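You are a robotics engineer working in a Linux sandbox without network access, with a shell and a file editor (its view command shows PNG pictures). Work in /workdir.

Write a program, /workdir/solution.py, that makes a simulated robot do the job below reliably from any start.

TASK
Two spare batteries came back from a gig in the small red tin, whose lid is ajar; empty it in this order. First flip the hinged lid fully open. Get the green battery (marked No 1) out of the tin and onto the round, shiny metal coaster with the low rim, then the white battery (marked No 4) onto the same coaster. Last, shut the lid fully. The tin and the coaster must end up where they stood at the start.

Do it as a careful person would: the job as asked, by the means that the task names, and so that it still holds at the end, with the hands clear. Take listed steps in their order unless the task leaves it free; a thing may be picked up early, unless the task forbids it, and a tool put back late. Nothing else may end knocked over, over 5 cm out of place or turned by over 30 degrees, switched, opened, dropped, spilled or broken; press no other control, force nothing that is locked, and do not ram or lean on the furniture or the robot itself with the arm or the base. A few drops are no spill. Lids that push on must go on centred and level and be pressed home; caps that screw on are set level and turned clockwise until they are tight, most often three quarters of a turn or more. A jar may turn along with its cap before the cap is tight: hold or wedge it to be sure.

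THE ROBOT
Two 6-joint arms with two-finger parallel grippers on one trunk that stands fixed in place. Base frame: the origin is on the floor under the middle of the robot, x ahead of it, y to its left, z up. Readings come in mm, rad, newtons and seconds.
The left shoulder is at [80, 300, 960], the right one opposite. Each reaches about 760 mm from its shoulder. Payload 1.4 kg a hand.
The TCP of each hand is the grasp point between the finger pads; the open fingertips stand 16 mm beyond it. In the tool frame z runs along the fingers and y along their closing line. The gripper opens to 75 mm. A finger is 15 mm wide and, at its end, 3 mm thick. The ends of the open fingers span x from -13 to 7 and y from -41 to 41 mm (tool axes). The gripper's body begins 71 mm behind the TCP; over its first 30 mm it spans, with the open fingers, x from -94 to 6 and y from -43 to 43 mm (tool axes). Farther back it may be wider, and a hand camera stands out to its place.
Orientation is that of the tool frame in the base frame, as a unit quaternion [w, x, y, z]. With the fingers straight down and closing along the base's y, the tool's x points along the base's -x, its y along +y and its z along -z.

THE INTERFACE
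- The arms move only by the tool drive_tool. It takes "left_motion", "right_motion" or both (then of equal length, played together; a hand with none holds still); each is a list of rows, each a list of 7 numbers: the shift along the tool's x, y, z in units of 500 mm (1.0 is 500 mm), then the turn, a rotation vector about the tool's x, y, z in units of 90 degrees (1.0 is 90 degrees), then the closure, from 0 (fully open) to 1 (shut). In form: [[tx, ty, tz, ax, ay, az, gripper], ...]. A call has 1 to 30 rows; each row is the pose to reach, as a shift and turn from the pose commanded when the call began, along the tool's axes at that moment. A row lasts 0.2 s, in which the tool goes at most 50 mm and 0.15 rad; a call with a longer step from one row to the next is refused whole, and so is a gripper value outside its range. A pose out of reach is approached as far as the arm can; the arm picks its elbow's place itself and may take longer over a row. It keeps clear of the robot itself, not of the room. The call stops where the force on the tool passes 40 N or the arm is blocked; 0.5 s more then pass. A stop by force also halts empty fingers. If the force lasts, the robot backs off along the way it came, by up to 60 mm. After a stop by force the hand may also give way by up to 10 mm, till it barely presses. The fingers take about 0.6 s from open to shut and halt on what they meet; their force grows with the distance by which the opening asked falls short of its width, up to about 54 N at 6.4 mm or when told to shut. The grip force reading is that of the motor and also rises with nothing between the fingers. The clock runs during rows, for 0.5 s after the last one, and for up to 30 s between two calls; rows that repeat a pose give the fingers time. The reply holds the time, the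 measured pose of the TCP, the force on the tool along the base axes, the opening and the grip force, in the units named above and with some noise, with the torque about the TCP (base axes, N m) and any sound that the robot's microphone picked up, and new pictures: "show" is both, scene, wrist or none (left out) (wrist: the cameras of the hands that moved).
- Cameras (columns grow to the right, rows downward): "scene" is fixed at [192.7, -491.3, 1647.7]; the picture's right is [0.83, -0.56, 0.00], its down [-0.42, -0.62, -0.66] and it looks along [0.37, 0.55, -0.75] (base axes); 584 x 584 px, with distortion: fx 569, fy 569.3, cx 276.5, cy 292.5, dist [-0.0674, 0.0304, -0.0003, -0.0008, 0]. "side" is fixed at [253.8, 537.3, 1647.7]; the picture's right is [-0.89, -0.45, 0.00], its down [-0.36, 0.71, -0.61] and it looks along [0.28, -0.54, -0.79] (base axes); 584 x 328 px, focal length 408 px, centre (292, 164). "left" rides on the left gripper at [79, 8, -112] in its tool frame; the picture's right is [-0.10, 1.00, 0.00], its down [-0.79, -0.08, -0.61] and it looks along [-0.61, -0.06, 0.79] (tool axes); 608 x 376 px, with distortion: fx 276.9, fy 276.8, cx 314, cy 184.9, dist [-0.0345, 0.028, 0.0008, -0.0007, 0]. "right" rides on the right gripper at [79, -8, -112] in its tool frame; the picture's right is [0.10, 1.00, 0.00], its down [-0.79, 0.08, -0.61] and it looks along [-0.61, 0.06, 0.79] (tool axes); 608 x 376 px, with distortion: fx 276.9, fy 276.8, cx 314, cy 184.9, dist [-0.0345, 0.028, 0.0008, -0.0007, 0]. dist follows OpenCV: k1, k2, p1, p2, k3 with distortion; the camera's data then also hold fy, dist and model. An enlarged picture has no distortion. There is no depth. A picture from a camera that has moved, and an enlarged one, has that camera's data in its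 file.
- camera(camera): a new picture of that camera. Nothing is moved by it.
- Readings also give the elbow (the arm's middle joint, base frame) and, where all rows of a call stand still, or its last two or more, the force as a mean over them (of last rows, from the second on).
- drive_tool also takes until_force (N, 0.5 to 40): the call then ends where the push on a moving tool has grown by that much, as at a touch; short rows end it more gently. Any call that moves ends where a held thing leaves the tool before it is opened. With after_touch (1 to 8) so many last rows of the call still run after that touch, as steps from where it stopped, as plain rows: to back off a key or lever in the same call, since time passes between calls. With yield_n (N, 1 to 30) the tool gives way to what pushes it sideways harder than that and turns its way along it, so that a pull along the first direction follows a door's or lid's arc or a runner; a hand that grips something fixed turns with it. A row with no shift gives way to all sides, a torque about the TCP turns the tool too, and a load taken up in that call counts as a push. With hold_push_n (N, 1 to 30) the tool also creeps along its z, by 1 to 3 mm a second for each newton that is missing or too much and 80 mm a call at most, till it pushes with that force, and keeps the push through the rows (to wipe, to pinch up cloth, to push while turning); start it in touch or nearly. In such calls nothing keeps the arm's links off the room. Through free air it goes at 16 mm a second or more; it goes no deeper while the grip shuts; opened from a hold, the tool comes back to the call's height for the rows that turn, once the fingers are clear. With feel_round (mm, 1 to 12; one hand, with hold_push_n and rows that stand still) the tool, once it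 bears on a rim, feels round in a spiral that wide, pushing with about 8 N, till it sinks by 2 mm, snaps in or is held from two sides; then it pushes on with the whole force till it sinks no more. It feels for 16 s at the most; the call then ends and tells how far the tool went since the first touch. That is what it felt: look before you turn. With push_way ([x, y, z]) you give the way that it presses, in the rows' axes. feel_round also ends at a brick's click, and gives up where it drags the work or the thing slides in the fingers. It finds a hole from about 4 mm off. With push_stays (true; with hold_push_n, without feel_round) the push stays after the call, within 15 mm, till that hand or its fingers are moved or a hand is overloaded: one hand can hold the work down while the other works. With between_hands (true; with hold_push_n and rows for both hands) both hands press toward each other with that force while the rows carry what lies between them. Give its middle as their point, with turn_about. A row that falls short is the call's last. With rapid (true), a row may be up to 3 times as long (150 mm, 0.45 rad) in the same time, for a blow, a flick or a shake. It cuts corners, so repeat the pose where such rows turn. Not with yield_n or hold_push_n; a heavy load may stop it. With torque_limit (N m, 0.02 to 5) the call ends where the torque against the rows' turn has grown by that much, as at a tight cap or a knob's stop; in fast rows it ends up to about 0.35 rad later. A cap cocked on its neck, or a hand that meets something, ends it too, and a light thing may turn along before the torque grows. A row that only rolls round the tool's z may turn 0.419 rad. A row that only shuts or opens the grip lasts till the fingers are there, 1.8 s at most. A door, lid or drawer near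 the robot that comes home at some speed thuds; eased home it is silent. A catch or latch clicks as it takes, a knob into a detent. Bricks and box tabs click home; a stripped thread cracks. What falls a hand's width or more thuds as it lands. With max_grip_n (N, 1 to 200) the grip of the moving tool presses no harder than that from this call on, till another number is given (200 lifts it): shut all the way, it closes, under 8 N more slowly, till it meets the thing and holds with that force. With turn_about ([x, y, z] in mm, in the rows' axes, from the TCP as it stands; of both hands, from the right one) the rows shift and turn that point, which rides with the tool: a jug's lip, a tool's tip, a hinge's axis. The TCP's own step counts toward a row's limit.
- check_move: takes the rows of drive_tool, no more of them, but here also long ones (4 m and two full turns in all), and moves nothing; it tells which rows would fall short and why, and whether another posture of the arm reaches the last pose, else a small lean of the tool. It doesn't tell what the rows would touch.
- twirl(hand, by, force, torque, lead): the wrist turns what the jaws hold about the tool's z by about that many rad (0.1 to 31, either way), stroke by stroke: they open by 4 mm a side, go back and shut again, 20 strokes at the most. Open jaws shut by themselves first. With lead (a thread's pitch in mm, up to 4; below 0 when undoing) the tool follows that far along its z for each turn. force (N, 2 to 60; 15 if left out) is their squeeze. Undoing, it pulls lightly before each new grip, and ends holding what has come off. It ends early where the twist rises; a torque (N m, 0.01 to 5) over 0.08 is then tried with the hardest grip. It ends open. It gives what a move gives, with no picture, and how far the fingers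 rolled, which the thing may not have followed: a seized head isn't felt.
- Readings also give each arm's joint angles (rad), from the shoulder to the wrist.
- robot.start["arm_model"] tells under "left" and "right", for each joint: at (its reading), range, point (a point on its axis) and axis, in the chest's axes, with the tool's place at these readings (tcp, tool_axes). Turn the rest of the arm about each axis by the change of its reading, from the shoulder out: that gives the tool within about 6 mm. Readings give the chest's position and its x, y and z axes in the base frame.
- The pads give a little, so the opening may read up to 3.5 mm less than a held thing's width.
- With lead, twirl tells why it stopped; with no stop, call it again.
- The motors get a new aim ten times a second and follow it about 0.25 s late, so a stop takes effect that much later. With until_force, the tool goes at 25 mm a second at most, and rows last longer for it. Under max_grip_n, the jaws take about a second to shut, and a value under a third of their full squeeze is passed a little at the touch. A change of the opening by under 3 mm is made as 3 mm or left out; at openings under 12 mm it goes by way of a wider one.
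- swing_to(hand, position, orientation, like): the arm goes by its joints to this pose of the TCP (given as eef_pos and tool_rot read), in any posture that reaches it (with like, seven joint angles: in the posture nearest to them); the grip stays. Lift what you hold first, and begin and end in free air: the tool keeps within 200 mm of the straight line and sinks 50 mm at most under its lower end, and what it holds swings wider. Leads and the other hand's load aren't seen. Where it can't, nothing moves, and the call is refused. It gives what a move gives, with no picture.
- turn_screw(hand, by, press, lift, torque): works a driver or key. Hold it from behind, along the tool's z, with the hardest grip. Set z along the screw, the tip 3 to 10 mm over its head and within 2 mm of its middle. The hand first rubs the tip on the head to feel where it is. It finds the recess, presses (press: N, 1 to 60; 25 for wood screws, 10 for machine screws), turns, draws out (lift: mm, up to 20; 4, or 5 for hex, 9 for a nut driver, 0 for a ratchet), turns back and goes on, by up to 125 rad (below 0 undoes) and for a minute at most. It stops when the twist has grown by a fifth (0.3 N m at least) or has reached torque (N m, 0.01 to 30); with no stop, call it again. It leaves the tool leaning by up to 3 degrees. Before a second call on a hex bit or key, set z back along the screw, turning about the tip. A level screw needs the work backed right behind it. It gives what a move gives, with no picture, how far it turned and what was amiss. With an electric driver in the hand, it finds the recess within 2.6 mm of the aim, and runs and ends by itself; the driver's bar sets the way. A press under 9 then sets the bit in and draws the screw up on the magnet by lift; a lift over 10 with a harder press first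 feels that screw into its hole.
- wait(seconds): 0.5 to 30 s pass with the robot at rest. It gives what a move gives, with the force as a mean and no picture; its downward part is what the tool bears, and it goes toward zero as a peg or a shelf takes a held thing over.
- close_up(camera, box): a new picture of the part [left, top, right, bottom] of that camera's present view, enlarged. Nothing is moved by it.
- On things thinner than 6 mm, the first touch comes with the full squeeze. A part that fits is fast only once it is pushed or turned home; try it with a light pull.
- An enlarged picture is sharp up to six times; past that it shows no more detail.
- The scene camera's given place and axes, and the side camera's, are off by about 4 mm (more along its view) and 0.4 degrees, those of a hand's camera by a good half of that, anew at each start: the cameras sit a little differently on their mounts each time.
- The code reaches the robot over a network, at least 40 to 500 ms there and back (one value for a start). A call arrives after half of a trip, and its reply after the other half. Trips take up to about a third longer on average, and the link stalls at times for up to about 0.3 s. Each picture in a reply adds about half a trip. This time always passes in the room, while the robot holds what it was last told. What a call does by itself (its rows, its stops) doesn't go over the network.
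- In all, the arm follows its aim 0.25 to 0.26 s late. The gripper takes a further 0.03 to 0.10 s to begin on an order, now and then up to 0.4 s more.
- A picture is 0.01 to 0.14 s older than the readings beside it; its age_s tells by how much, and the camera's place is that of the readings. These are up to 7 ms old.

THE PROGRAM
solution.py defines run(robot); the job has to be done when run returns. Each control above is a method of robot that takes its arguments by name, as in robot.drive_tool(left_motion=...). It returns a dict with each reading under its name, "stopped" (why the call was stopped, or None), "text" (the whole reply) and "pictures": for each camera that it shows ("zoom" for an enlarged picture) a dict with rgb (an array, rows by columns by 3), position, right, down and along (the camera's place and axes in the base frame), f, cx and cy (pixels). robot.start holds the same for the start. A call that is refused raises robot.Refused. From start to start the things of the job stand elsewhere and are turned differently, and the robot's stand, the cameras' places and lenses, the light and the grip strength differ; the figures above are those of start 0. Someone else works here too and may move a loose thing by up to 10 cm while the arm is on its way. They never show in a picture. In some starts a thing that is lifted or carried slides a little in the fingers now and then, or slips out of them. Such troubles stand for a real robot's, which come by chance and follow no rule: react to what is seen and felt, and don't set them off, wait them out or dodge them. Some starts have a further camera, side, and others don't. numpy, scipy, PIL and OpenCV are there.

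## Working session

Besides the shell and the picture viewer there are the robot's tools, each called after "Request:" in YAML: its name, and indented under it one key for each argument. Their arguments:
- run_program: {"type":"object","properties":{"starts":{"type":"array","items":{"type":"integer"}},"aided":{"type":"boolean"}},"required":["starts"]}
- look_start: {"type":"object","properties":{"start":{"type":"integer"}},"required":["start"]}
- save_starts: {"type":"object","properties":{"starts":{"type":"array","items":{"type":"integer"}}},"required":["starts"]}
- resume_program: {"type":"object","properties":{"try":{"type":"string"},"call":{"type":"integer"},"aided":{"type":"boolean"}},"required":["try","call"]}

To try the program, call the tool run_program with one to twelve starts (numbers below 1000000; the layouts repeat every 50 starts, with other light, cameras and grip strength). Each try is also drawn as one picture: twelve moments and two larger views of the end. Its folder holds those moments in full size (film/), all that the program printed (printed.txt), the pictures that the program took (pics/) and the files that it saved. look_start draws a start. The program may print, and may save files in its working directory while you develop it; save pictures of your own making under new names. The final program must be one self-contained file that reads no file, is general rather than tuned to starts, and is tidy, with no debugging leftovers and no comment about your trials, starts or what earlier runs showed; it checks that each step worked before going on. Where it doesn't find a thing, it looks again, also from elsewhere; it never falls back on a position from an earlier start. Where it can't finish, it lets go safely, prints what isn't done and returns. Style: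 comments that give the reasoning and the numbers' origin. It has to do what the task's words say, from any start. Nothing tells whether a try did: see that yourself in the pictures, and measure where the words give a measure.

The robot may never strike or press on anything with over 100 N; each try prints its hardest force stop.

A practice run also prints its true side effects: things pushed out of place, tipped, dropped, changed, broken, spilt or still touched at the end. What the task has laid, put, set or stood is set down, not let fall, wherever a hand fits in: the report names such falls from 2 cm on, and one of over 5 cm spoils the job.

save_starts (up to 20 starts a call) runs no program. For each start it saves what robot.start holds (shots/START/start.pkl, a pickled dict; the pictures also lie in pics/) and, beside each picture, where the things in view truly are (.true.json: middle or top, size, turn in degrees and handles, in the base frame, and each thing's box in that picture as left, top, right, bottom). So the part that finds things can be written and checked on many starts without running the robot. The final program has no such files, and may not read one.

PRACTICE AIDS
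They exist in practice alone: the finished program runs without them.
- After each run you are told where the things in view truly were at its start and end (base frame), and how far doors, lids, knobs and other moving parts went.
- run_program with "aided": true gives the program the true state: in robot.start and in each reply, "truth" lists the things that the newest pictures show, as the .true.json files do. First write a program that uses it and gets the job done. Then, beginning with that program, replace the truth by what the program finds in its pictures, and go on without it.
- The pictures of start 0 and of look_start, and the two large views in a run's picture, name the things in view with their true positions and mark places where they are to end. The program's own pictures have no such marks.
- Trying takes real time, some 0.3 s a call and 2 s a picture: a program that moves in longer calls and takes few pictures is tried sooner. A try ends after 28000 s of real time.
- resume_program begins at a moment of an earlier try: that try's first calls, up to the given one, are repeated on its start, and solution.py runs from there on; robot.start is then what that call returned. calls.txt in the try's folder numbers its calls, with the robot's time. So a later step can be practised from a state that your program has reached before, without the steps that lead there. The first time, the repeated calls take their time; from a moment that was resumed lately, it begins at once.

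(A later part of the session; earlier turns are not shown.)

Request:
run_program:
  starts: [936,937,938,939,940,941,942,943,944,945,946,948]
  aided: false

```text
start 936: the program ran to its end; ended at 410 s after 159 calls; force stops 0; side effects: none; picture: runs/083_start936/film.png
truly, at the start (base frame, mm): pick tin lid middle [471.0, 101.0, 971.0], turned to 29.6 degrees (shut 0.0, open 115.0); rechargeable battery middle [458.0, 110.0, 942.0], turned -90.0 degrees; metal coaster middle [489.0, -24.0, 937.0], turned 147.0 degrees; rechargeable battery middle [483.0, 90.0, 942.0], turned -90.0 degrees; desk up key middle [332.0, -546.0, 887.0], slid to -0.0 (shut 0.0, open 2.0); clear key middle [470.0, 369.0, 946.0], slid to -0.0 (shut 0.0, open 2.0); keypad full stop key middle [470.0, 388.0, 946.0], slid to -0.0 (shut 0.0, open 2.0); desk down key middle [332.0, -572.0, 887.0], slid to -0.0 (shut 0.0, open 2.0); keypad enter key middle [490.0, 369.0, 947.0], slid to -0.0 (shut 0.0, open 2.0); keypad zero key middle [470.0, 416.0, 946.0], slid to -0.0 (shut 0.0, open 2.0); keypad three key middle [490.0, 388.0, 947.0], slid to -0.0 (shut 0.0, open 2.0); sit key middle [332.0, -598.0, 887.0], slid to -0.0 (shut 0.0, open 2.0); keypad two key middle [490.0, 406.0, 947.0], slid to -0.0 (shut 0.0, open 2.0); keypad equals key middle [511.0, 369.0, 948.0], slid to -0.0 (shut 0.0, open 2.0); right arrow key middle [470.0, 449.0, 946.0], slid to -0.0 (shut 0.0, open 2.0); keypad six key middle [511.0, 388.0, 948.0], slid to -0.0 (shut 0.0, open 2.0)
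truly, at the end (base frame, mm): pick tin lid middle [470.0, 103.0, 954.0], turned to -0.0 degrees (shut 0.0, open 115.0); rechargeable battery middle [475.0, -31.0, 948.0], turned -127.0 degrees; metal coaster middle [489.0, -24.0, 937.0], turned 147.0 degrees; rechargeable battery middle [498.0, -12.0, 948.0], turned -127.0 degrees; clear key middle [470.0, 369.0, 946.0], slid to -0.0 (shut 0.0, open 2.0); keypad full stop key middle [470.0, 388.0, 946.0], slid to -0.0 (shut 0.0, open 2.0); desk up key middle [332.0, -546.0, 887.0], slid to -0.0 (shut 0.0, open 2.0); keypad enter key middle [490.0, 369.0, 947.0], slid to -0.0 (shut 0.0, open 2.0); keypad zero key middle [470.0, 416.0, 946.0], slid to -0.0 (shut 0.0, open 2.0); keypad three key middle [490.0, 388.0, 947.0], slid to -0.0 (shut 0.0, open 2.0); desk down key middle [332.0, -572.0, 887.0], slid to -0.0 (shut 0.0, open 2.0); keypad equals key middle [511.0, 369.0, 948.0], slid to -0.0 (shut 0.0, open 2.0); keypad two key middle [490.0, 406.0, 947.0], slid to -0.0 (shut 0.0, open 2.0); keypad six key middle [511.0, 388.0, 948.0], slid to -0.0 (shut 0.0, open 2.0); keypad one key middle [490.0, 425.0, 947.0], slid to -0.0 (shut 0.0, open 2.0); sit key middle [332.0, -598.0, 887.0], slid to -0.0 (shut 0.0, open 2.0)
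truly, parts that move: pick tin lid turns from 0 (shut) to 115 (open) degrees: 29.6 at the start, -0 to 115 on the way, -0 at the end; desk up key slides from 0 (shut) to 2 (open) mm: -0 at the start, -0 to -0 on the way, -0 at the end; clear key slides from 0 (shut) to 2 (open) mm: -0 at the start, -0 to -0 on the way, -0 at the end; keypad full stop key slides from 0 (shut) to 2 (open) mm: -0 at the start, -0 to -0 on the way, -0 at the end; desk down key slides from 0 (shut) to 2 (open) mm: -0 at the start, -0 to -0 on the way, -0 at the end; keypad enter key slides from 0 (shut) to 2 (open) mm: -0 at the start, -0 to -0 on the way, -0 at the end; keypad zero key slides from 0 (shut) to 2 (open) mm: -0 at the start, -0 to -0 on the way, -0 at the end; keypad three key slides from 0 (shut) to 2 (open) mm: -0 at the start, -0 to -0 on the way, -0 at the end
Done: find the tin and the coaster
Done: open the lid
Trying again: the fingers closed to 27 mm instead of on the green battery
Trying again: the fingers closed to 27 mm instead of on the green battery
Trying again: the fingers closed to 27 mm instead of on the green battery
Done: lay the green battery on the coaster
Done: lay the white battery on the coaster
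Done: shut the lid
Done: see that both batteries still lie on the coaster

start 937: the program ran to its end; ended at 334 s after 158 calls; force stops 0; side effects: none; picture: runs/083_start937/film.png
truly, at the start (base frame, mm): pick tin lid middle [571.0, 51.0, 971.0], turned to 29.6 degrees (shut 0.0, open 115.0); rechargeable battery middle [558.0, 60.0, 942.0], turned -90.0 degrees; metal coaster middle [643.0, -111.0, 937.0], turned -11.0 degrees; clear key middle [570.0, 319.0, 946.0], slid to -0.0 (shut 0.0, open 2.0); keypad full stop key middle [570.0, 338.0, 946.0], slid to -0.0 (shut 0.0, open 2.0); keypad zero key middle [570.0, 366.0, 946.0], slid to -0.0 (shut 0.0, open 2.0); right arrow key middle [570.0, 399.0, 946.0], slid to -0.0 (shut 0.0, open 2.0); keypad enter key middle [590.0, 319.0, 947.0], slid to -0.0 (shut 0.0, open 2.0); keypad three key middle [590.0, 338.0, 947.0], slid to -0.0 (shut 0.0, open 2.0); down arrow key middle [570.0, 418.0, 946.0], slid to -0.0 (shut 0.0, open 2.0); keypad two key middle [590.0, 356.0, 947.0], slid to -0.0 (shut 0.0, open 2.0); keypad one key middle [590.0, 375.0, 947.0], slid to -0.0 (shut 0.0, open 2.0); left arrow key middle [570.0, 436.0, 946.0], slid to -0.0 (shut 0.0, open 2.0); keypad equals key middle [611.0, 319.0, 948.0], slid to -0.0 (shut 0.0, open 2.0); up arrow key middle [590.0, 418.0, 947.0], slid to -0.0 (shut 0.0, open 2.0); keypad six key middle [611.0, 338.0, 948.0], slid to -0.0 (shut 0.0, open 2.0)
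truly, at the end (base frame, mm): pick tin lid middle [567.0, 47.0, 954.0], turned to -0.0 degrees (shut 0.0, open 115.0); rechargeable battery middle [632.0, -102.0, 948.0], turned -73.0 degrees; metal coaster middle [643.0, -111.0, 937.0], turned -11.0 degrees; rechargeable battery middle [648.0, -131.0, 948.0], turned -73.0 degrees; clear key middle [570.0, 319.0, 946.0], slid to -0.0 (shut 0.0, open 2.0); keypad full stop key middle [570.0, 338.0, 946.0], slid to -0.0 (shut 0.0, open 2.0); keypad zero key middle [570.0, 366.0, 946.0], slid to -0.0 (shut 0.0, open 2.0); right arrow key middle [570.0, 399.0, 946.0], slid to -0.0 (shut 0.0, open 2.0); keypad enter key middle [590.0, 319.0, 947.0], slid to -0.0 (shut 0.0, open 2.0); keypad three key middle [590.0, 338.0, 947.0], slid to -0.0 (shut 0.0, open 2.0); keypad two key middle [590.0, 356.0, 947.0], slid to -0.0 (shut 0.0, open 2.0); down arrow key middle [570.0, 418.0, 946.0], slid to -0.0 (shut 0.0, open 2.0); keypad one key middle [590.0, 375.0, 947.0], slid to -0.0 (shut 0.0, open 2.0); left arrow key middle [570.0, 436.0, 946.0], slid to -0.0 (shut 0.0, open 2.0); keypad equals key middle [611.0, 319.0, 948.0], slid to -0.0 (shut 0.0, open 2.0); keypad six key middle [611.0, 338.0, 948.0], slid to -0.0 (shut 0.0, open 2.0)
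truly, parts that move: pick tin lid turns from 0 (shut) to 115 (open) degrees: 29.6 at the start, -0 to 114.2 on the way, -0 at the end; clear key slides from 0 (shut) to 2 (open) mm: -0 at the start, -0 to -0 on the way, -0 at the end; keypad full stop key slides from 0 (shut) to 2 (open) mm: -0 at the start, -0 to -0 on the way, -0 at the end; keypad zero key slides from 0 (shut) to 2 (open) mm: -0 at the start, -0 to -0 on the way, -0 at the end; right arrow key slides from 0 (shut) to 2 (open) mm: -0 at the start, -0 to -0 on the way, -0 at the end; keypad enter key slides from 0 (shut) to 2 (open) mm: -0 at the start, -0 to -0 on the way, -0 at the end; keypad three key slides from 0 (shut) to 2 (open) mm: -0 at the start, -0 to -0 on the way, -0 at the end; down arrow key slides from 0 (shut) to 2 (open) mm: -0 at the start, -0 to -0 on the way, -0 at the end
Done: find the tin and the coaster
Done: open the lid
Done: lay the green battery on the coaster
Done: lay the white battery on the coaster
Done: shut the lid
Done: see that both batteries still lie on the coaster

start 938: the program ran to its end; ended at 264 s after 123 calls; force stops 0; side effects: none; picture: runs/083_start938/film.png
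truly, at the start (base frame, mm): pick tin lid middle [521.0, 101.0, 971.0], turned to 29.4 degrees (shut 0.0, open 115.0); rechargeable battery middle [508.0, 111.0, 942.0], turned -90.0 degrees; metal coaster middle [451.0, -35.0, 937.0], turned -105.0 degrees; rechargeable battery middle [533.0, 90.0, 942.0], turned -90.0 degrees; desk up key middle [382.0, -546.0, 887.0], slid to -0.0 (shut 0.0, open 2.0); desk down key middle [382.0, -572.0, 887.0], slid to -0.0 (shut 0.0, open 2.0); clear key middle [520.0, 369.0, 946.0], slid to -0.0 (shut 0.0, open 2.0); keypad full stop key middle [520.0, 388.0, 946.0], slid to -0.0 (shut 0.0, open 2.0); pick tin middle [520.0, 100.0, 943.0], turned -40.0 degrees; keypad enter key middle [540.0, 369.0, 947.0], slid to -0.0 (shut 0.0, open 2.0); keypad zero key middle [520.0, 416.0, 946.0], slid to -0.0 (shut 0.0, open 2.0); keypad three key middle [540.0, 388.0, 947.0], slid to -0.0 (shut 0.0, open 2.0); keypad two key middle [540.0, 406.0, 947.0], slid to -0.0 (shut 0.0, open 2.0); keypad equals key middle [561.0, 369.0, 948.0], slid to -0.0 (shut 0.0, open 2.0); keypad six key middle [561.0, 388.0, 948.0], slid to -0.0 (shut 0.0, open 2.0); right arrow key middle [520.0, 449.0, 946.0], slid to -0.0 (shut 0.0, open 2.0)
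truly, at the end (base frame, mm): pick tin lid middle [517.0, 97.0, 954.0], turned to -0.0 degrees (shut 0.0, open 115.0); rechargeable battery middle [444.0, -46.0, 948.0], turned -131.0 degrees; metal coaster middle [451.0, -35.0, 937.0], turned -105.0 degrees; rechargeable battery middle [464.0, -21.0, 948.0], turned -131.0 degrees; clear key middle [520.0, 369.0, 946.0], slid to -0.0 (shut 0.0, open 2.0); desk up key middle [382.0, -546.0, 887.0], slid to -0.0 (shut 0.0, open 2.0); keypad full stop key middle [520.0, 388.0, 946.0], slid to -0.0 (shut 0.0, open 2.0); keypad enter key middle [540.0, 369.0, 947.0], slid to -0.0 (shut 0.0, open 2.0); pick tin middle [520.0, 100.0, 943.0], turned -40.0 degrees; desk down key middle [382.0, -572.0, 887.0], slid to -0.0 (shut 0.0, open 2.0); keypad three key middle [540.0, 388.0, 947.0], slid to -0.0 (shut 0.0, open 2.0); keypad zero key middle [520.0, 416.0, 946.0], slid to -0.0 (shut 0.0, open 2.0); keypad equals key middle [561.0, 369.0, 948.0], slid to -0.0 (shut 0.0, open 2.0); keypad two key middle [540.0, 406.0, 947.0], slid to -0.0 (shut 0.0, open 2.0); keypad six key middle [561.0, 388.0, 948.0], slid to -0.0 (shut 0.0, open 2.0); sit key middle [382.0, -598.0, 887.0], slid to -0.0 (shut 0.0, open 2.0)
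truly, parts that move: pick tin lid turns from 0 (shut) to 115 (open) degrees: 29.4 at the start, -0 to 114.6 on the way, -0 at the end; desk up key slides from 0 (shut) to 2 (open) mm: -0 at the start, -0 to -0 on the way, -0 at the end; desk down key slides from 0 (shut) to 2 (open) mm: -0 at the start, -0 to -0 on the way, -0 at the end; clear key slides from 0 (shut) to 2 (open) mm: -0 at the start, -0 to -0 on the way, -0 at the end; keypad full stop key slides from 0 (shut) to 2 (open) mm: -0 at the start, -0 to -0 on the way, -0 at the end; keypad enter key slides from 0 (shut) to 2 (open) mm: -0 at the start, -0 to -0 on the way, -0 at the end; keypad zero key slides from 0 (shut) to 2 (open) mm: -0 at the start, -0 to -0 on the way, -0 at the end; keypad three key slides from 0 (shut) to 2 (open) mm: -0 at the start, -0 to -0 on the way, -0 at the end
Done: find the tin and the coaster
Done: open the lid
Done: lay the green battery on the coaster
Done: lay the white battery on the coaster
Done: shut the lid
Done: see that both batteries still lie on the coaster

start 939: the program ran to its end; ended at 270 s after 118 calls; force stops 0; side effects: none; picture: runs/083_start939/film.png
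truly, at the start (base frame, mm): pick tin lid middle [521.0, 101.0, 971.0], turned to 29.5 degrees (shut 0.0, open 115.0); rechargeable battery middle [508.0, 111.0, 942.0], turned -90.0 degrees; metal coaster middle [562.0, -45.0, 937.0], turned -29.0 degrees; desk up key middle [382.0, -546.0, 887.0], slid to -0.0 (shut 0.0, open 2.0); desk down key middle [382.0, -572.0, 887.0], slid to -0.0 (shut 0.0, open 2.0); clear key middle [520.0, 369.0, 946.0], slid to -0.0 (shut 0.0, open 2.0); keypad full stop key middle [520.0, 388.0, 946.0], slid to -0.0 (shut 0.0, open 2.0); pick tin middle [520.0, 100.0, 943.0], turned -40.0 degrees; keypad enter key middle [540.0, 369.0, 947.0], slid to -0.0 (shut 0.0, open 2.0); keypad three key middle [540.0, 388.0, 947.0], slid to -0.0 (shut 0.0, open 2.0); keypad two key middle [540.0, 406.0, 947.0], slid to -0.0 (shut 0.0, open 2.0); keypad equals key middle [561.0, 369.0, 948.0], slid to -0.0 (shut 0.0, open 2.0); keypad six key middle [561.0, 388.0, 948.0], slid to -0.0 (shut 0.0, open 2.0); mouse pad middle [585.0, -301.0, 934.0], turned -90.0 degrees; keypad five key middle [561.0, 406.0, 948.0], slid to -0.0 (shut 0.0, open 2.0); keypad plus key middle [582.0, 369.0, 950.0], slid to -0.0 (shut 0.0, open 2.0)
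truly, at the end (base frame, mm): pick tin lid middle [518.0, 97.0, 954.0], turned to -0.0 degrees (shut 0.0, open 115.0); rechargeable battery middle [549.0, -51.0, 948.0], turned -125.0 degrees; metal coaster middle [562.0, -45.0, 937.0], turned -29.0 degrees; rechargeable battery middle [573.0, -35.0, 948.0], turned -125.0 degrees; desk up key middle [382.0, -546.0, 887.0], slid to -0.0 (shut 0.0, open 2.0); clear key middle [520.0, 369.0, 946.0], slid to -0.0 (shut 0.0, open 2.0); keypad full stop key middle [520.0, 388.0, 946.0], slid to -0.0 (shut 0.0, open 2.0); keypad enter key middle [540.0, 369.0, 947.0], slid to -0.0 (shut 0.0, open 2.0); pick tin middle [520.0, 100.0, 943.0], turned -40.0 degrees; desk down key middle [382.0, -572.0, 887.0], slid to -0.0 (shut 0.0, open 2.0); keypad three key middle [540.0, 388.0, 947.0], slid to -0.0 (shut 0.0, open 2.0); keypad zero key middle [520.0, 416.0, 946.0], slid to -0.0 (shut 0.0, open 2.0); keypad equals key middle [561.0, 369.0, 948.0], slid to -0.0 (shut 0.0, open 2.0); keypad two key middle [540.0, 406.0, 947.0], slid to -0.0 (shut 0.0, open 2.0); sit key middle [382.0, -598.0, 887.0], slid to -0.0 (shut 0.0, open 2.0); keypad six key middle [561.0, 388.0, 948.0], slid to -0.0 (shut 0.0, open 2.0)
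truly, parts that move: pick tin lid turns from 0 (shut) to 115 (open) degrees: 29.5 at the start, -0 to 114 on the way, -0 at the end; desk up key slides from 0 (shut) to 2 (open) mm: -0 at the start, -0 to -0 on the way, -0 at the end; desk down key slides from 0 (shut) to 2 (open) mm: -0 at the start, -0 to -0 on the way, -0 at the end; clear key slides from 0 (shut) to 2 (open) mm: -0 at the start, -0 to -0 on the way, -0 at the end; keypad full stop key slides from 0 (shut) to 2 (open) mm: -0 at the start, -0 to -0 on the way, -0 at the end; keypad enter key slides from 0 (shut) to 2 (open) mm: -0 at the start, -0 to -0 on the way, -0 at the end; keypad three key slides from 0 (shut) to 2 (open) mm: -0 at the start, -0 to -0 on the way, -0 at the end; keypad two key slides from 0 (shut) to 2 (open) mm: -0 at the start, -0 to -0 on the way, -0 at the end
Done: find the tin and the coaster
Done: open the lid
Done: lay the green battery on the coaster
Done: lay the white battery on the coaster
Done: shut the lid
Done: see that both batteries still lie on the coaster

start 940: the program ran to its end; ended at 421 s after 193 calls; force stops 0; side effects: none; picture: runs/083_start940/film.png
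truly, at the start (base frame, mm): pick tin lid middle [571.0, 51.0, 971.0], turned to 29.6 degrees (shut 0.0, open 115.0); rechargeable battery middle [558.0, 60.0, 942.0], turned -90.0 degrees; metal coaster middle [703.0, -99.0, 937.0], turned -65.0 degrees; rechargeable battery middle [583.0, 40.0, 942.0], turned -90.0 degrees; clear key middle [570.0, 319.0, 946.0], slid to -0.0 (shut 0.0, open 2.0); keypad full stop key middle [570.0, 338.0, 946.0], slid to -0.0 (shut 0.0, open 2.0); keypad zero key middle [570.0, 366.0, 946.0], slid to -0.0 (shut 0.0, open 2.0); right arrow key middle [570.0, 399.0, 946.0], slid to -0.0 (shut 0.0, open 2.0); keypad enter key middle [590.0, 319.0, 947.0], slid to -0.0 (shut 0.0, open 2.0); keypad three key middle [590.0, 338.0, 947.0], slid to -0.0 (shut 0.0, open 2.0); down arrow key middle [570.0, 418.0, 946.0], slid to -0.0 (shut 0.0, open 2.0); keypad two key middle [590.0, 356.0, 947.0], slid to -0.0 (shut 0.0, open 2.0); keypad one key middle [590.0, 375.0, 947.0], slid to -0.0 (shut 0.0, open 2.0); left arrow key middle [570.0, 436.0, 946.0], slid to -0.0 (shut 0.0, open 2.0); keypad equals key middle [611.0, 319.0, 948.0], slid to -0.0 (shut 0.0, open 2.0); keypad six key middle [611.0, 338.0, 948.0], slid to -0.0 (shut 0.0, open 2.0)
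truly, at the end (base frame, mm): pick tin lid middle [568.0, 47.0, 954.0], turned to -0.0 degrees (shut 0.0, open 115.0); rechargeable battery middle [688.0, -93.0, 948.0], turned -73.0 degrees; metal coaster middle [703.0, -99.0, 937.0], turned -65.0 degrees; rechargeable battery middle [702.0, -120.0, 948.0], turned -73.0 degrees; clear key middle [570.0, 319.0, 946.0], slid to -0.0 (shut 0.0, open 2.0); keypad full stop key middle [570.0, 338.0, 946.0], slid to -0.0 (shut 0.0, open 2.0); keypad zero key middle [570.0, 366.0, 946.0], slid to -0.0 (shut 0.0, open 2.0); right arrow key middle [570.0, 399.0, 946.0], slid to -0.0 (shut 0.0, open 2.0); keypad enter key middle [590.0, 319.0, 947.0], slid to -0.0 (shut 0.0, open 2.0); keypad three key middle [590.0, 338.0, 947.0], slid to -0.0 (shut 0.0, open 2.0); keypad two key middle [590.0, 356.0, 947.0], slid to -0.0 (shut 0.0, open 2.0); down arrow key middle [570.0, 418.0, 946.0], slid to -0.0 (shut 0.0, open 2.0); keypad one key middle [590.0, 375.0, 947.0], slid to -0.0 (shut 0.0, open 2.0); left arrow key middle [570.0, 436.0, 946.0], slid to -0.0 (shut 0.0, open 2.0); keypad equals key middle [611.0, 319.0, 948.0], slid to -0.0 (shut 0.0, open 2.0); keypad six key middle [611.0, 338.0, 948.0], slid to -0.0 (shut 0.0, open 2.0)
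truly, parts that move: pick tin lid turns from 0 (shut) to 115 (open) degrees: 29.6 at the start, -0 to 114.6 on the way, -0 at the end; clear key slides from 0 (shut) to 2 (open) mm: -0 at the start, -0 to -0 on the way, -0 at the end; keypad full stop key slides from 0 (shut) to 2 (open) mm: -0 at the start, -0 to -0 on the way, -0 at the end; keypad zero key slides from 0 (shut) to 2 (open) mm: -0 at the start, -0 to -0 on the way, -0 at the end; right arrow key slides from 0 (shut) to 2 (open) mm: -0 at the start, -0 to -0 on the way, -0 at the end; keypad enter key slides from 0 (shut) to 2 (open) mm: -0 at the start, -0 to -0 on the way, -0 at the end; keypad three key slides from 0 (shut) to 2 (open) mm: -0 at the start, -0 to -0 on the way, -0 at the end; down arrow key slides from 0 (shut) to 2 (open) mm: -0 at the start, -0 to -0 on the way, -0 at the end
Done: find the tin and the coaster
Done: open the lid
Done: lay the green battery on the coaster
Done: lay the white battery on the coaster
Done: shut the lid
Done: see that both batteries still lie on the coaster

start 941: the program ran to its end; ended at 402 s after 189 calls; force stops 0; side effects: none; picture: runs/083_start941/film.png
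truly, at the start (base frame, mm): pick tin lid middle [571.0, 151.0, 971.0], turned to 29.6 degrees (shut 0.0, open 115.0); rechargeable battery middle [558.0, 160.0, 942.0], turned -90.0 degrees; metal coaster middle [680.0, 24.0, 937.0], turned -125.0 degrees; rechargeable battery middle [583.0, 140.0, 942.0], turned -90.0 degrees; desk up key middle [432.0, -496.0, 887.0], slid to -0.0 (shut 0.0, open 2.0); clear key middle [570.0, 419.0, 946.0], slid to -0.0 (shut 0.0, open 2.0); keypad full stop key middle [570.0, 438.0, 946.0], slid to -0.0 (shut 0.0, open 2.0); pick tin middle [570.0, 150.0, 943.0], turned -40.0 degrees; keypad enter key middle [590.0, 419.0, 947.0], slid to -0.0 (shut 0.0, open 2.0); keypad zero key middle [570.0, 466.0, 946.0], slid to -0.0 (shut 0.0, open 2.0); keypad three key middle [590.0, 438.0, 947.0], slid to -0.0 (shut 0.0, open 2.0); keypad two key middle [590.0, 456.0, 947.0], slid to -0.0 (shut 0.0, open 2.0); keypad equals key middle [611.0, 419.0, 948.0], slid to -0.0 (shut 0.0, open 2.0); right arrow key middle [570.0, 499.0, 946.0], slid to -0.0 (shut 0.0, open 2.0); mouse pad middle [635.0, -251.0, 934.0], turned -90.0 degrees; keypad one key middle [590.0, 475.0, 947.0], slid to -0.0 (shut 0.0, open 2.0)
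truly, at the end (base frame, mm): pick tin lid middle [567.0, 147.0, 954.0], turned to -0.0 degrees (shut 0.0, open 115.0); rechargeable battery middle [664.0, 16.0, 948.0], turned -114.0 degrees; metal coaster middle [680.0, 24.0, 937.0], turned -125.0 degrees; rechargeable battery middle [674.0, 45.0, 948.0], turned -114.0 degrees; desk up key middle [432.0, -496.0, 887.0], slid to -0.0 (shut 0.0, open 2.0); clear key middle [570.0, 419.0, 946.0], slid to -0.0 (shut 0.0, open 2.0); keypad full stop key middle [570.0, 438.0, 946.0], slid to -0.0 (shut 0.0, open 2.0); keypad enter key middle [590.0, 419.0, 947.0], slid to -0.0 (shut 0.0, open 2.0); pick tin middle [570.0, 150.0, 943.0], turned -39.0 degrees; keypad zero key middle [570.0, 466.0, 946.0], slid to -0.0 (shut 0.0, open 2.0); keypad three key middle [590.0, 438.0, 947.0], slid to -0.0 (shut 0.0, open 2.0); keypad two key middle [590.0, 456.0, 947.0], slid to -0.0 (shut 0.0, open 2.0); keypad equals key middle [611.0, 419.0, 948.0], slid to -0.0 (shut 0.0, open 2.0); right arrow key middle [570.0, 499.0, 946.0], slid to -0.0 (shut 0.0, open 2.0); keypad six key middle [611.0, 438.0, 948.0], slid to -0.0 (shut 0.0, open 2.0); keypad one key middle [590.0, 475.0, 947.0], slid to -0.0 (shut 0.0, open 2.0)
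truly, parts that move: pick tin lid turns from 0 (shut) to 115 (open) degrees: 29.6 at the start, -0 to 113.5 on the way, -0 at the end; desk up key slides from 0 (shut) to 2 (open) mm: -0 at the start, -0 to -0 on the way, -0 at the end; clear key slides from 0 (shut) to 2 (open) mm: -0 at the start, -0 to -0 on the way, -0 at the end; keypad full stop key slides from 0 (shut) to 2 (open) mm: -0 at the start, -0 to -0 on the way, -0 at the end; keypad enter key slides from 0 (shut) to 2 (open) mm: -0 at the start, -0 to -0 on the way, -0 at the end; keypad zero key slides from 0 (shut) to 2 (open) mm: -0 at the start, -0 to -0 on the way, -0 at the end; keypad three key slides from 0 (shut) to 2 (open) mm: -0 at the start, -0 to -0 on the way, -0 at the end; keypad two key slides from 0 (shut) to 2 (open) mm: -0 at the start, -0 to -0 on the way, -0 at the end
Done: find the tin and the coaster
Done: open the lid
Done: lay the green battery on the coaster
Done: lay the white battery on the coaster
Done: shut the lid
Done: see that both batteries still lie on the coaster

start 942: the program ran to its end; ended at 280 s after 122 calls; force stops 0; side effects: none; picture: runs/083_start942/film.png
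truly, at the start (base frame, mm): pick tin lid middle [521.0, 101.0, 971.0], turned to 29.6 degrees (shut 0.0, open 115.0); rechargeable battery middle [508.0, 110.0, 942.0], turned -90.0 degrees; metal coaster middle [550.0, -33.0, 937.0], turned -63.0 degrees; rechargeable battery middle [533.0, 90.0, 942.0], turned -90.0 degrees; desk up key middle [382.0, -546.0, 887.0], slid to -0.0 (shut 0.0, open 2.0); desk down key middle [382.0, -572.0, 887.0], slid to -0.0 (shut 0.0, open 2.0); clear key middle [520.0, 369.0, 946.0], slid to -0.0 (shut 0.0, open 2.0); pick tin middle [520.0, 100.0, 943.0], turned -40.0 degrees; keypad full stop key middle [520.0, 388.0, 946.0], slid to -0.0 (shut 0.0, open 2.0); keypad enter key middle [540.0, 369.0, 947.0], slid to -0.0 (shut 0.0, open 2.0); keypad zero key middle [520.0, 416.0, 946.0], slid to -0.0 (shut 0.0, open 2.0); keypad three key middle [540.0, 388.0, 947.0], slid to -0.0 (shut 0.0, open 2.0); keypad two key middle [540.0, 406.0, 947.0], slid to -0.0 (shut 0.0, open 2.0); keypad equals key middle [561.0, 369.0, 948.0], slid to -0.0 (shut 0.0, open 2.0); mouse pad middle [585.0, -301.0, 934.0], turned -90.0 degrees; keypad six key middle [561.0, 388.0, 948.0], slid to -0.0 (shut 0.0, open 2.0)
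truly, at the end (base frame, mm): pick tin lid middle [516.0, 97.0, 954.0], turned to -0.0 degrees (shut 0.0, open 115.0); rechargeable battery middle [547.0, -45.0, 948.0], turned -124.0 degrees; metal coaster middle [550.0, -33.0, 937.0], turned -63.0 degrees; rechargeable battery middle [560.0, -18.0, 948.0], turned -124.0 degrees; desk up key middle [382.0, -546.0, 887.0], slid to -0.0 (shut 0.0, open 2.0); clear key middle [520.0, 369.0, 946.0], slid to -0.0 (shut 0.0, open 2.0); desk down key middle [382.0, -572.0, 887.0], slid to -0.0 (shut 0.0, open 2.0); keypad full stop key middle [520.0, 388.0, 946.0], slid to -0.0 (shut 0.0, open 2.0); pick tin middle [518.0, 100.0, 943.0], turned -38.0 degrees; keypad enter key middle [540.0, 369.0, 947.0], slid to -0.0 (shut 0.0, open 2.0); keypad three key middle [540.0, 388.0, 947.0], slid to -0.0 (shut 0.0, open 2.0); sit key middle [382.0, -598.0, 887.0], slid to -0.0 (shut 0.0, open 2.0); keypad zero key middle [520.0, 416.0, 946.0], slid to -0.0 (shut 0.0, open 2.0); keypad equals key middle [561.0, 369.0, 948.0], slid to -0.0 (shut 0.0, open 2.0); keypad two key middle [540.0, 406.0, 947.0], slid to -0.0 (shut 0.0, open 2.0); keypad six key middle [561.0, 388.0, 948.0], slid to -0.0 (shut 0.0, open 2.0)
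truly, parts that move: pick tin lid turns from 0 (shut) to 115 (open) degrees: 29.6 at the start, -0 to 114.5 on the way, -0 at the end; desk up key slides from 0 (shut) to 2 (open) mm: -0 at the start, -0 to -0 on the way, -0 at the end; desk down key slides from 0 (shut) to 2 (open) mm: -0 at the start, -0 to -0 on the way, -0 at the end; clear key slides from 0 (shut) to 2 (open) mm: -0 at the start, -0 to -0 on the way, -0 at the end; keypad full stop key slides from 0 (shut) to 2 (open) mm: -0 at the start, -0 to -0 on the way, -0 at the end; keypad enter key slides from 0 (shut) to 2 (open) mm: -0 at the start, -0 to -0 on the way, -0 at the end; keypad zero key slides from 0 (shut) to 2 (open) mm: -0 at the start, -0 to -0 on the way, -0 at the end; keypad three key slides from 0 (shut) to 2 (open) mm: -0 at the start, -0 to -0 on the way, -0 at the end
Done: find the tin and the coaster
Done: open the lid
Done: lay the green battery on the coaster
Done: lay the white battery on the coaster
Done: shut the lid
Done: see that both batteries still lie on the coaster

start 943: the program ran to its end; ended at 283 s after 121 calls; force stops 0; side effects: none; picture: runs/083_start943/film.png
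truly, at the start (base frame, mm): pick tin lid middle [521.0, 51.0, 971.0], turned to 29.6 degrees (shut 0.0, open 115.0); rechargeable battery middle [508.0, 60.0, 942.0], turned -90.0 degrees; metal coaster middle [538.0, -74.0, 937.0], turned 163.0 degrees; rechargeable battery middle [533.0, 40.0, 942.0], turned -90.0 degrees; keypad zero key middle [520.0, 366.0, 946.0], slid to -0.0 (shut 0.0, open 2.0); right arrow key middle [520.0, 399.0, 946.0], slid to -0.0 (shut 0.0, open 2.0); keypad full stop key middle [520.0, 338.0, 946.0], slid to -0.0 (shut 0.0, open 2.0); down arrow key middle [520.0, 418.0, 946.0], slid to -0.0 (shut 0.0, open 2.0); clear key middle [520.0, 319.0, 946.0], slid to -0.0 (shut 0.0, open 2.0); left arrow key middle [520.0, 436.0, 946.0], slid to -0.0 (shut 0.0, open 2.0); right control key middle [520.0, 466.0, 946.0], slid to -0.0 (shut 0.0, open 2.0); keypad one key middle [540.0, 375.0, 947.0], slid to -0.0 (shut 0.0, open 2.0); keypad two key middle [540.0, 356.0, 947.0], slid to -0.0 (shut 0.0, open 2.0); keypad three key middle [540.0, 338.0, 947.0], slid to -0.0 (shut 0.0, open 2.0); up arrow key middle [540.0, 418.0, 947.0], slid to -0.0 (shut 0.0, open 2.0); keypad enter key middle [540.0, 319.0, 947.0], slid to -0.0 (shut 0.0, open 2.0)
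truly, at the end (base frame, mm): pick tin lid middle [517.0, 47.0, 954.0], turned to -0.0 degrees (shut 0.0, open 115.0); rechargeable battery middle [540.0, -59.0, 948.0], turned -128.0 degrees; metal coaster middle [538.0, -74.0, 937.0], turned 163.0 degrees; rechargeable battery middle [525.0, -90.0, 948.0], turned -128.0 degrees; keypad zero key middle [520.0, 366.0, 946.0], slid to -0.0 (shut 0.0, open 2.0); right arrow key middle [520.0, 399.0, 946.0], slid to -0.0 (shut 0.0, open 2.0); keypad full stop key middle [520.0, 338.0, 946.0], slid to -0.0 (shut 0.0, open 2.0); down arrow key middle [520.0, 418.0, 946.0], slid to -0.0 (shut 0.0, open 2.0); clear key middle [520.0, 319.0, 946.0], slid to -0.0 (shut 0.0, open 2.0); left arrow key middle [520.0, 436.0, 946.0], slid to -0.0 (shut 0.0, open 2.0); right control key middle [520.0, 466.0, 946.0], slid to -0.0 (shut 0.0, open 2.0); keypad one key middle [540.0, 375.0, 947.0], slid to -0.0 (shut 0.0, open 2.0); keypad two key middle [540.0, 356.0, 947.0], slid to -0.0 (shut 0.0, open 2.0); keypad three key middle [540.0, 338.0, 947.0], slid to -0.0 (shut 0.0, open 2.0); up arrow key middle [540.0, 418.0, 947.0], slid to -0.0 (shut 0.0, open 2.0); keypad enter key middle [540.0, 319.0, 947.0], slid to -0.0 (shut 0.0, open 2.0)
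truly, parts that move: pick tin lid turns from 0 (shut) to 115 (open) degrees: 29.6 at the start, -0 to 114 on the way, -0 at the end; keypad zero key slides from 0 (shut) to 2 (open) mm: -0 at the start, -0 to -0 on the way, -0 at the end; right arrow key slides from 0 (shut) to 2 (open) mm: -0 at the start, -0 to -0 on the way, -0 at the end; keypad full stop key slides from 0 (shut) to 2 (open) mm: -0 at the start, -0 to -0 on the way, -0 at the end; down arrow key slides from 0 (shut) to 2 (open) mm: -0 at the start, -0 to -0 on the way, -0 at the end; clear key slides from 0 (shut) to 2 (open) mm: -0 at the start, -0 to -0 on the way, -0 at the end; left arrow key slides from 0 (shut) to 2 (open) mm: -0 at the start, -0 to -0 on the way, -0 at the end; right control key slides from 0 (shut) to 2 (open) mm: -0 at the start, -0 to -0 on the way, -0 at the end
Done: find the tin and the coaster
Done: open the lid
Done: lay the green battery on the coaster
Done: lay the white battery on the coaster
Done: shut the lid
Done: see that both batteries still lie on the coaster

start 944: the program ran to its end; ended at 587 s after 255 calls; force stops 0; side effects: none; picture: runs/083_start944/film.png
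truly, at the start (base frame, mm): pick tin lid middle [571.0, 101.0, 971.0], turned to 29.6 degrees (shut 0.0, open 115.0); rechargeable battery middle [558.0, 110.0, 942.0], turned -90.0 degrees; metal coaster middle [734.0, -53.0, 937.0], turned 117.0 degrees; rechargeable battery middle [583.0, 90.0, 942.0], turned -90.0 degrees; clear key middle [570.0, 369.0, 946.0], slid to -0.0 (shut 0.0, open 2.0); keypad full stop key middle [570.0, 388.0, 946.0], slid to -0.0 (shut 0.0, open 2.0); keypad zero key middle [570.0, 416.0, 946.0], slid to -0.0 (shut 0.0, open 2.0); keypad enter key middle [590.0, 369.0, 947.0], slid to -0.0 (shut 0.0, open 2.0); mouse pad middle [635.0, -301.0, 934.0], turned -90.0 degrees; pick tin middle [570.0, 100.0, 943.0], turned -40.0 degrees; right control key middle [570.0, 516.0, 946.0], slid to -0.0 (shut 0.0, open 2.0); right shift key middle [590.0, 526.0, 947.0], slid to -0.0 (shut 0.0, open 2.0); desk mat middle [632.0, 113.0, 931.0], turned -90.0 degrees; enter key middle [611.0, 522.0, 948.0], slid to -0.0 (shut 0.0, open 2.0); right alt key middle [570.0, 576.0, 946.0], slid to -0.0 (shut 0.0, open 2.0); backspace key middle [653.0, 520.0, 951.0], slid to -0.0 (shut 0.0, open 2.0)
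truly, at the end (base frame, mm): pick tin lid middle [568.0, 97.0, 954.0], turned to -0.0 degrees (shut 0.0, open 115.0); rechargeable battery middle [725.0, -72.0, 948.0], turned -55.0 degrees; metal coaster middle [734.0, -53.0, 937.0], turned 117.0 degrees; rechargeable battery middle [709.0, -40.0, 948.0], turned -43.0 degrees; clear key middle [570.0, 369.0, 946.0], slid to -0.0 (shut 0.0, open 2.0); keypad full stop key middle [570.0, 388.0, 946.0], slid to -0.0 (shut 0.0, open 2.0); keypad zero key middle [570.0, 416.0, 946.0], slid to -0.0 (shut 0.0, open 2.0); keypad enter key middle [590.0, 369.0, 947.0], slid to -0.0 (shut 0.0, open 2.0); desk up key middle [432.0, -546.0, 887.0], slid to -0.0 (shut 0.0, open 2.0); pick tin middle [570.0, 100.0, 943.0], turned -40.0 degrees; mouse pad middle [635.0, -301.0, 934.0], turned -90.0 degrees; right control key middle [570.0, 516.0, 946.0], slid to -0.0 (shut 0.0, open 2.0); desk down key middle [432.0, -572.0, 887.0], slid to -0.0 (shut 0.0, open 2.0); right shift key middle [590.0, 526.0, 947.0], slid to -0.0 (shut 0.0, open 2.0); sit key middle [432.0, -598.0, 887.0], slid to -0.0 (shut 0.0, open 2.0); desk mat middle [632.0, 113.0, 932.0], turned -90.0 degrees
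truly, parts that move: pick tin lid turns from 0 (shut) to 115 (open) degrees: 29.6 at the start, -0 to 114.9 on the way, -0 at the end; clear key slides from 0 (shut) to 2 (open) mm: -0 at the start, -0 to -0 on the way, -0 at the end; keypad full stop key slides from 0 (shut) to 2 (open) mm: -0 at the start, -0 to -0 on the way, -0 at the end; keypad zero key slides from 0 (shut) to 2 (open) mm: -0 at the start, -0 to -0 on the way, -0 at the end; keypad enter key slides from 0 (shut) to 2 (open) mm: -0 at the start, -0 to -0 on the way, -0 at the end; right control key slides from 0 (shut) to 2 (open) mm: -0 at the start, -0 to -0 on the way, -0 at the end; right shift key slides from 0 (shut) to 2 (open) mm: -0 at the start, -0 to -0 on the way, -0 at the end; enter key slides from 0 (shut) to 2 (open) mm: -0 at the start, -0 to -0 on the way, -0 at the end
Done: find the tin and the coaster
Done: open the lid
Done: lay the green battery on the coaster
Trying again: the right arm stopped in row 12 (right hand): the held thing left the tool; the commanded pose is now the measured one
Done: lay the white battery on the coaster
Done: shut the lid
Done: see that both batteries still lie on the coaster

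start 945: the program ran to its end; ended at 258 s after 126 calls; force stops 0; side effects: none; picture: runs/083_start945/film.png
truly, at the start (base frame, mm): pick tin lid middle [571.0, 51.0, 971.0], turned to 29.6 degrees (shut 0.0, open 115.0); rechargeable battery middle [558.0, 60.0, 942.0], turned -90.0 degrees; metal coaster middle [676.0, -101.0, 937.0], turned 161.0 degrees; rechargeable battery middle [583.0, 40.0, 942.0], turned -90.0 degrees; clear key middle [570.0, 319.0, 946.0], slid to -0.0 (shut 0.0, open 2.0); keypad full stop key middle [570.0, 338.0, 946.0], slid to -0.0 (shut 0.0, open 2.0); keypad zero key middle [570.0, 366.0, 946.0], slid to -0.0 (shut 0.0, open 2.0); right arrow key middle [570.0, 399.0, 946.0], slid to -0.0 (shut 0.0, open 2.0); keypad enter key middle [590.0, 319.0, 947.0], slid to -0.0 (shut 0.0, open 2.0); keypad three key middle [590.0, 338.0, 947.0], slid to -0.0 (shut 0.0, open 2.0); down arrow key middle [570.0, 418.0, 946.0], slid to -0.0 (shut 0.0, open 2.0); keypad two key middle [590.0, 356.0, 947.0], slid to -0.0 (shut 0.0, open 2.0); keypad one key middle [590.0, 375.0, 947.0], slid to -0.0 (shut 0.0, open 2.0); left arrow key middle [570.0, 436.0, 946.0], slid to -0.0 (shut 0.0, open 2.0); keypad equals key middle [611.0, 319.0, 948.0], slid to -0.0 (shut 0.0, open 2.0); up arrow key middle [590.0, 418.0, 947.0], slid to -0.0 (shut 0.0, open 2.0)
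truly, at the end (base frame, mm): pick tin lid middle [568.0, 47.0, 954.0], turned to -0.0 degrees (shut 0.0, open 115.0); rechargeable battery middle [673.0, -114.0, 948.0], turned -72.0 degrees; metal coaster middle [676.0, -101.0, 937.0], turned 161.0 degrees; rechargeable battery middle [662.0, -86.0, 948.0], turned -72.0 degrees; clear key middle [570.0, 319.0, 946.0], slid to -0.0 (shut 0.0, open 2.0); keypad full stop key middle [570.0, 338.0, 946.0], slid to -0.0 (shut 0.0, open 2.0); keypad zero key middle [570.0, 366.0, 946.0], slid to -0.0 (shut 0.0, open 2.0); right arrow key middle [570.0, 399.0, 946.0], slid to -0.0 (shut 0.0, open 2.0); keypad enter key middle [590.0, 319.0, 947.0], slid to -0.0 (shut 0.0, open 2.0); keypad three key middle [590.0, 338.0, 947.0], slid to -0.0 (shut 0.0, open 2.0); keypad two key middle [590.0, 356.0, 947.0], slid to -0.0 (shut 0.0, open 2.0); down arrow key middle [570.0, 418.0, 946.0], slid to -0.0 (shut 0.0, open 2.0); keypad one key middle [590.0, 375.0, 947.0], slid to -0.0 (shut 0.0, open 2.0); left arrow key middle [570.0, 436.0, 946.0], slid to -0.0 (shut 0.0, open 2.0); keypad equals key middle [611.0, 319.0, 948.0], slid to -0.0 (shut 0.0, open 2.0); keypad six key middle [611.0, 338.0, 948.0], slid to -0.0 (shut 0.0, open 2.0)
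truly, parts that move: pick tin lid turns from 0 (shut) to 115 (open) degrees: 29.6 at the start, -0 to 114.6 on the way, -0 at the end; clear key slides from 0 (shut) to 2 (open) mm: -0 at the start, -0 to -0 on the way, -0 at the end; keypad full stop key slides from 0 (shut) to 2 (open) mm: -0 at the start, -0 to -0 on the way, -0 at the end; keypad zero key slides from 0 (shut) to 2 (open) mm: -0 at the start, -0 to -0 on the way, -0 at the end; right arrow key slides from 0 (shut) to 2 (open) mm: -0 at the start, -0 to -0 on the way, -0 at the end; keypad enter key slides from 0 (shut) to 2 (open) mm: -0 at the start, -0 to -0 on the way, -0 at the end; keypad three key slides from 0 (shut) to 2 (open) mm: -0 at the start, -0 to -0 on the way, -0 at the end; down arrow key slides from 0 (shut) to 2 (open) mm: -0 at the start, -0 to -0 on the way, -0 at the end
Done: find the tin and the coaster
Done: open the lid
Done: lay the green battery on the coaster
Done: lay the white battery on the coaster
Done: shut the lid
Done: see that both batteries still lie on the coaster

start 946: the program ran to its end; ended at 485 s after 233 calls; force stops 0; side effects: none; picture: runs/083_start946/film.png
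truly, at the start (base frame, mm): pick tin lid middle [621.0, 101.0, 971.0], turned to 29.6 degrees (shut 0.0, open 115.0); rechargeable battery middle [608.0, 110.0, 942.0], turned -90.0 degrees; metal coaster middle [760.0, -11.0, 937.0], turned -67.0 degrees; rechargeable battery middle [633.0, 90.0, 942.0], turned -90.0 degrees; clear key middle [620.0, 369.0, 946.0], slid to -0.0 (shut 0.0, open 2.0); keypad full stop key middle [620.0, 388.0, 946.0], slid to -0.0 (shut 0.0, open 2.0); keypad zero key middle [620.0, 416.0, 946.0], slid to -0.0 (shut 0.0, open 2.0); keypad enter key middle [640.0, 369.0, 947.0], slid to -0.0 (shut 0.0, open 2.0); keypad three key middle [640.0, 388.0, 947.0], slid to -0.0 (shut 0.0, open 2.0); keypad two key middle [640.0, 406.0, 947.0], slid to -0.0 (shut 0.0, open 2.0); right arrow key middle [620.0, 449.0, 946.0], slid to -0.0 (shut 0.0, open 2.0); keypad equals key middle [661.0, 369.0, 948.0], slid to -0.0 (shut 0.0, open 2.0); keypad one key middle [640.0, 425.0, 947.0], slid to -0.0 (shut 0.0, open 2.0); down arrow key middle [620.0, 468.0, 946.0], slid to -0.0 (shut 0.0, open 2.0); keypad six key middle [661.0, 388.0, 948.0], slid to -0.0 (shut 0.0, open 2.0); mouse pad middle [685.0, -301.0, 934.0], turned -90.0 degrees
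truly, at the end (base frame, mm): pick tin lid middle [617.0, 97.0, 954.0], turned to -0.0 degrees (shut 0.0, open 115.0); rechargeable battery middle [757.0, -28.0, 948.0], turned 141.0 degrees; metal coaster middle [760.0, -11.0, 937.0], turned -67.0 degrees; rechargeable battery middle [738.0, -6.0, 948.0], turned -35.0 degrees; clear key middle [620.0, 369.0, 946.0], slid to -0.0 (shut 0.0, open 2.0); keypad full stop key middle [620.0, 388.0, 946.0], slid to -0.0 (shut 0.0, open 2.0); keypad enter key middle [640.0, 369.0, 947.0], slid to -0.0 (shut 0.0, open 2.0); keypad zero key middle [620.0, 416.0, 946.0], slid to -0.0 (shut 0.0, open 2.0); keypad three key middle [640.0, 388.0, 947.0], slid to -0.0 (shut 0.0, open 2.0); keypad two key middle [640.0, 406.0, 947.0], slid to -0.0 (shut 0.0, open 2.0); keypad equals key middle [661.0, 369.0, 948.0], slid to -0.0 (shut 0.0, open 2.0); right arrow key middle [620.0, 449.0, 946.0], slid to -0.0 (shut 0.0, open 2.0); keypad one key middle [640.0, 425.0, 947.0], slid to -0.0 (shut 0.0, open 2.0); keypad six key middle [661.0, 388.0, 948.0], slid to -0.0 (shut 0.0, open 2.0); down arrow key middle [620.0, 468.0, 946.0], slid to -0.0 (shut 0.0, open 2.0); keypad five key middle [661.0, 406.0, 948.0], slid to -0.0 (shut 0.0, open 2.0)
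truly, parts that move: pick tin lid turns from 0 (shut) to 115 (open) degrees: 29.6 at the start, -0 to 114.7 on the way, -0 at the end; clear key slides from 0 (shut) to 2 (open) mm: -0 at the start, -0 to -0 on the way, -0 at the end; keypad full stop key slides from 0 (shut) to 2 (open) mm: -0 at the start, -0 to -0 on the way, -0 at the end; keypad zero key slides from 0 (shut) to 2 (open) mm: -0 at the start, -0 to -0 on the way, -0 at the end; keypad enter key slides from 0 (shut) to 2 (open) mm: -0 at the start, -0 to -0 on the way, -0 at the end; keypad three key slides from 0 (shut) to 2 (open) mm: -0 at the start, -0 to -0 on the way, -0 at the end; keypad two key slides from 0 (shut) to 2 (open) mm: -0 at the start, -0 to -0 on the way, -0 at the end; right arrow key slides from 0 (shut) to 2 (open) mm: -0 at the start, -0 to -0 on the way, -0 at the end
Done: find the tin and the coaster
Done: open the lid
Trying again: the fingers closed to 0 mm instead of on the green battery
Done: lay the green battery on the coaster
Done: lay the white battery on the coaster
Done: shut the lid
Done: see that both batteries still lie on the coaster

start 948: the program ran to its end; ended at 478 s after 224 calls; force stops 0; side effects: none; picture: runs/083_start948/film.png
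truly, at the start (base frame, mm): pick tin lid middle [621.0, 101.0, 971.0], turned to 29.6 degrees (shut 0.0, open 115.0); rechargeable battery middle [608.0, 110.0, 942.0], turned -90.0 degrees; metal coaster middle [767.0, 9.0, 937.0], turned -101.0 degrees; rechargeable battery middle [633.0, 90.0, 942.0], turned -90.0 degrees; clear key middle [620.0, 369.0, 946.0], slid to -0.0 (shut 0.0, open 2.0); keypad full stop key middle [620.0, 388.0, 946.0], slid to -0.0 (shut 0.0, open 2.0); keypad zero key middle [620.0, 416.0, 946.0], slid to -0.0 (shut 0.0, open 2.0); keypad enter key middle [640.0, 369.0, 947.0], slid to -0.0 (shut 0.0, open 2.0); keypad three key middle [640.0, 388.0, 947.0], slid to -0.0 (shut 0.0, open 2.0); keypad two key middle [640.0, 406.0, 947.0], slid to -0.0 (shut 0.0, open 2.0); right arrow key middle [620.0, 449.0, 946.0], slid to -0.0 (shut 0.0, open 2.0); keypad one key middle [640.0, 425.0, 947.0], slid to -0.0 (shut 0.0, open 2.0); keypad equals key middle [661.0, 369.0, 948.0], slid to -0.0 (shut 0.0, open 2.0); down arrow key middle [620.0, 468.0, 946.0], slid to -0.0 (shut 0.0, open 2.0); keypad six key middle [661.0, 388.0, 948.0], slid to -0.0 (shut 0.0, open 2.0); keypad five key middle [661.0, 406.0, 948.0], slid to -0.0 (shut 0.0, open 2.0)
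truly, at the end (base frame, mm): pick tin lid middle [617.0, 97.0, 954.0], turned to -0.0 degrees (shut 0.0, open 115.0); rechargeable battery middle [755.0, -4.0, 948.0], turned -31.0 degrees; metal coaster middle [767.0, 9.0, 937.0], turned -101.0 degrees; rechargeable battery middle [746.0, 23.0, 948.0], turned 115.0 degrees; clear key middle [620.0, 369.0, 946.0], slid to -0.0 (shut 0.0, open 2.0); keypad full stop key middle [620.0, 388.0, 946.0], slid to -0.0 (shut 0.0, open 2.0); keypad enter key middle [640.0, 369.0, 947.0], slid to -0.0 (shut 0.0, open 2.0); keypad zero key middle [620.0, 416.0, 946.0], slid to -0.0 (shut 0.0, open 2.0); keypad three key middle [640.0, 388.0, 947.0], slid to -0.0 (shut 0.0, open 2.0); keypad two key middle [640.0, 406.0, 947.0], slid to -0.0 (shut 0.0, open 2.0); keypad equals key middle [661.0, 369.0, 948.0], slid to -0.0 (shut 0.0, open 2.0); right arrow key middle [620.0, 449.0, 946.0], slid to -0.0 (shut 0.0, open 2.0); keypad one key middle [640.0, 425.0, 947.0], slid to -0.0 (shut 0.0, open 2.0); keypad six key middle [661.0, 388.0, 948.0], slid to -0.0 (shut 0.0, open 2.0); down arrow key middle [620.0, 468.0, 946.0], slid to -0.0 (shut 0.0, open 2.0); keypad five key middle [661.0, 406.0, 948.0], slid to -0.0 (shut 0.0, open 2.0)
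truly, parts that move: pick tin lid turns from 0 (shut) to 115 (open) degrees: 29.6 at the start, -0 to 115 on the way, -0 at the end; clear key slides from 0 (shut) to 2 (open) mm: -0 at the start, -0 to -0 on the way, -0 at the end; keypad full stop key slides from 0 (shut) to 2 (open) mm: -0 at the start, -0 to -0 on the way, -0 at the end; keypad zero key slides from 0 (shut) to 2 (open) mm: -0 at the start, -0 to -0 on the way, -0 at the end; keypad enter key slides from 0 (shut) to 2 (open) mm: -0 at the start, -0 to -0 on the way, -0 at the end; keypad three key slides from 0 (shut) to 2 (open) mm: -0 at the start, -0 to -0 on the way, -0 at the end; keypad two key slides from 0 (shut) to 2 (open) mm: -0 at the start, -0 to -0 on the way, -0 at the end; right arrow key slides from 0 (shut) to 2 (open) mm: -0 at the start, -0 to -0 on the way, -0 at the end
Done: find the tin and the coaster
Done: open the lid
Done: lay the green battery on the coaster
Trying again: the fingers closed to 0 mm instead of on the white battery
Done: lay the white battery on the coaster
Done: shut the lid
Done: see that both batteries still lie on the coaster
```

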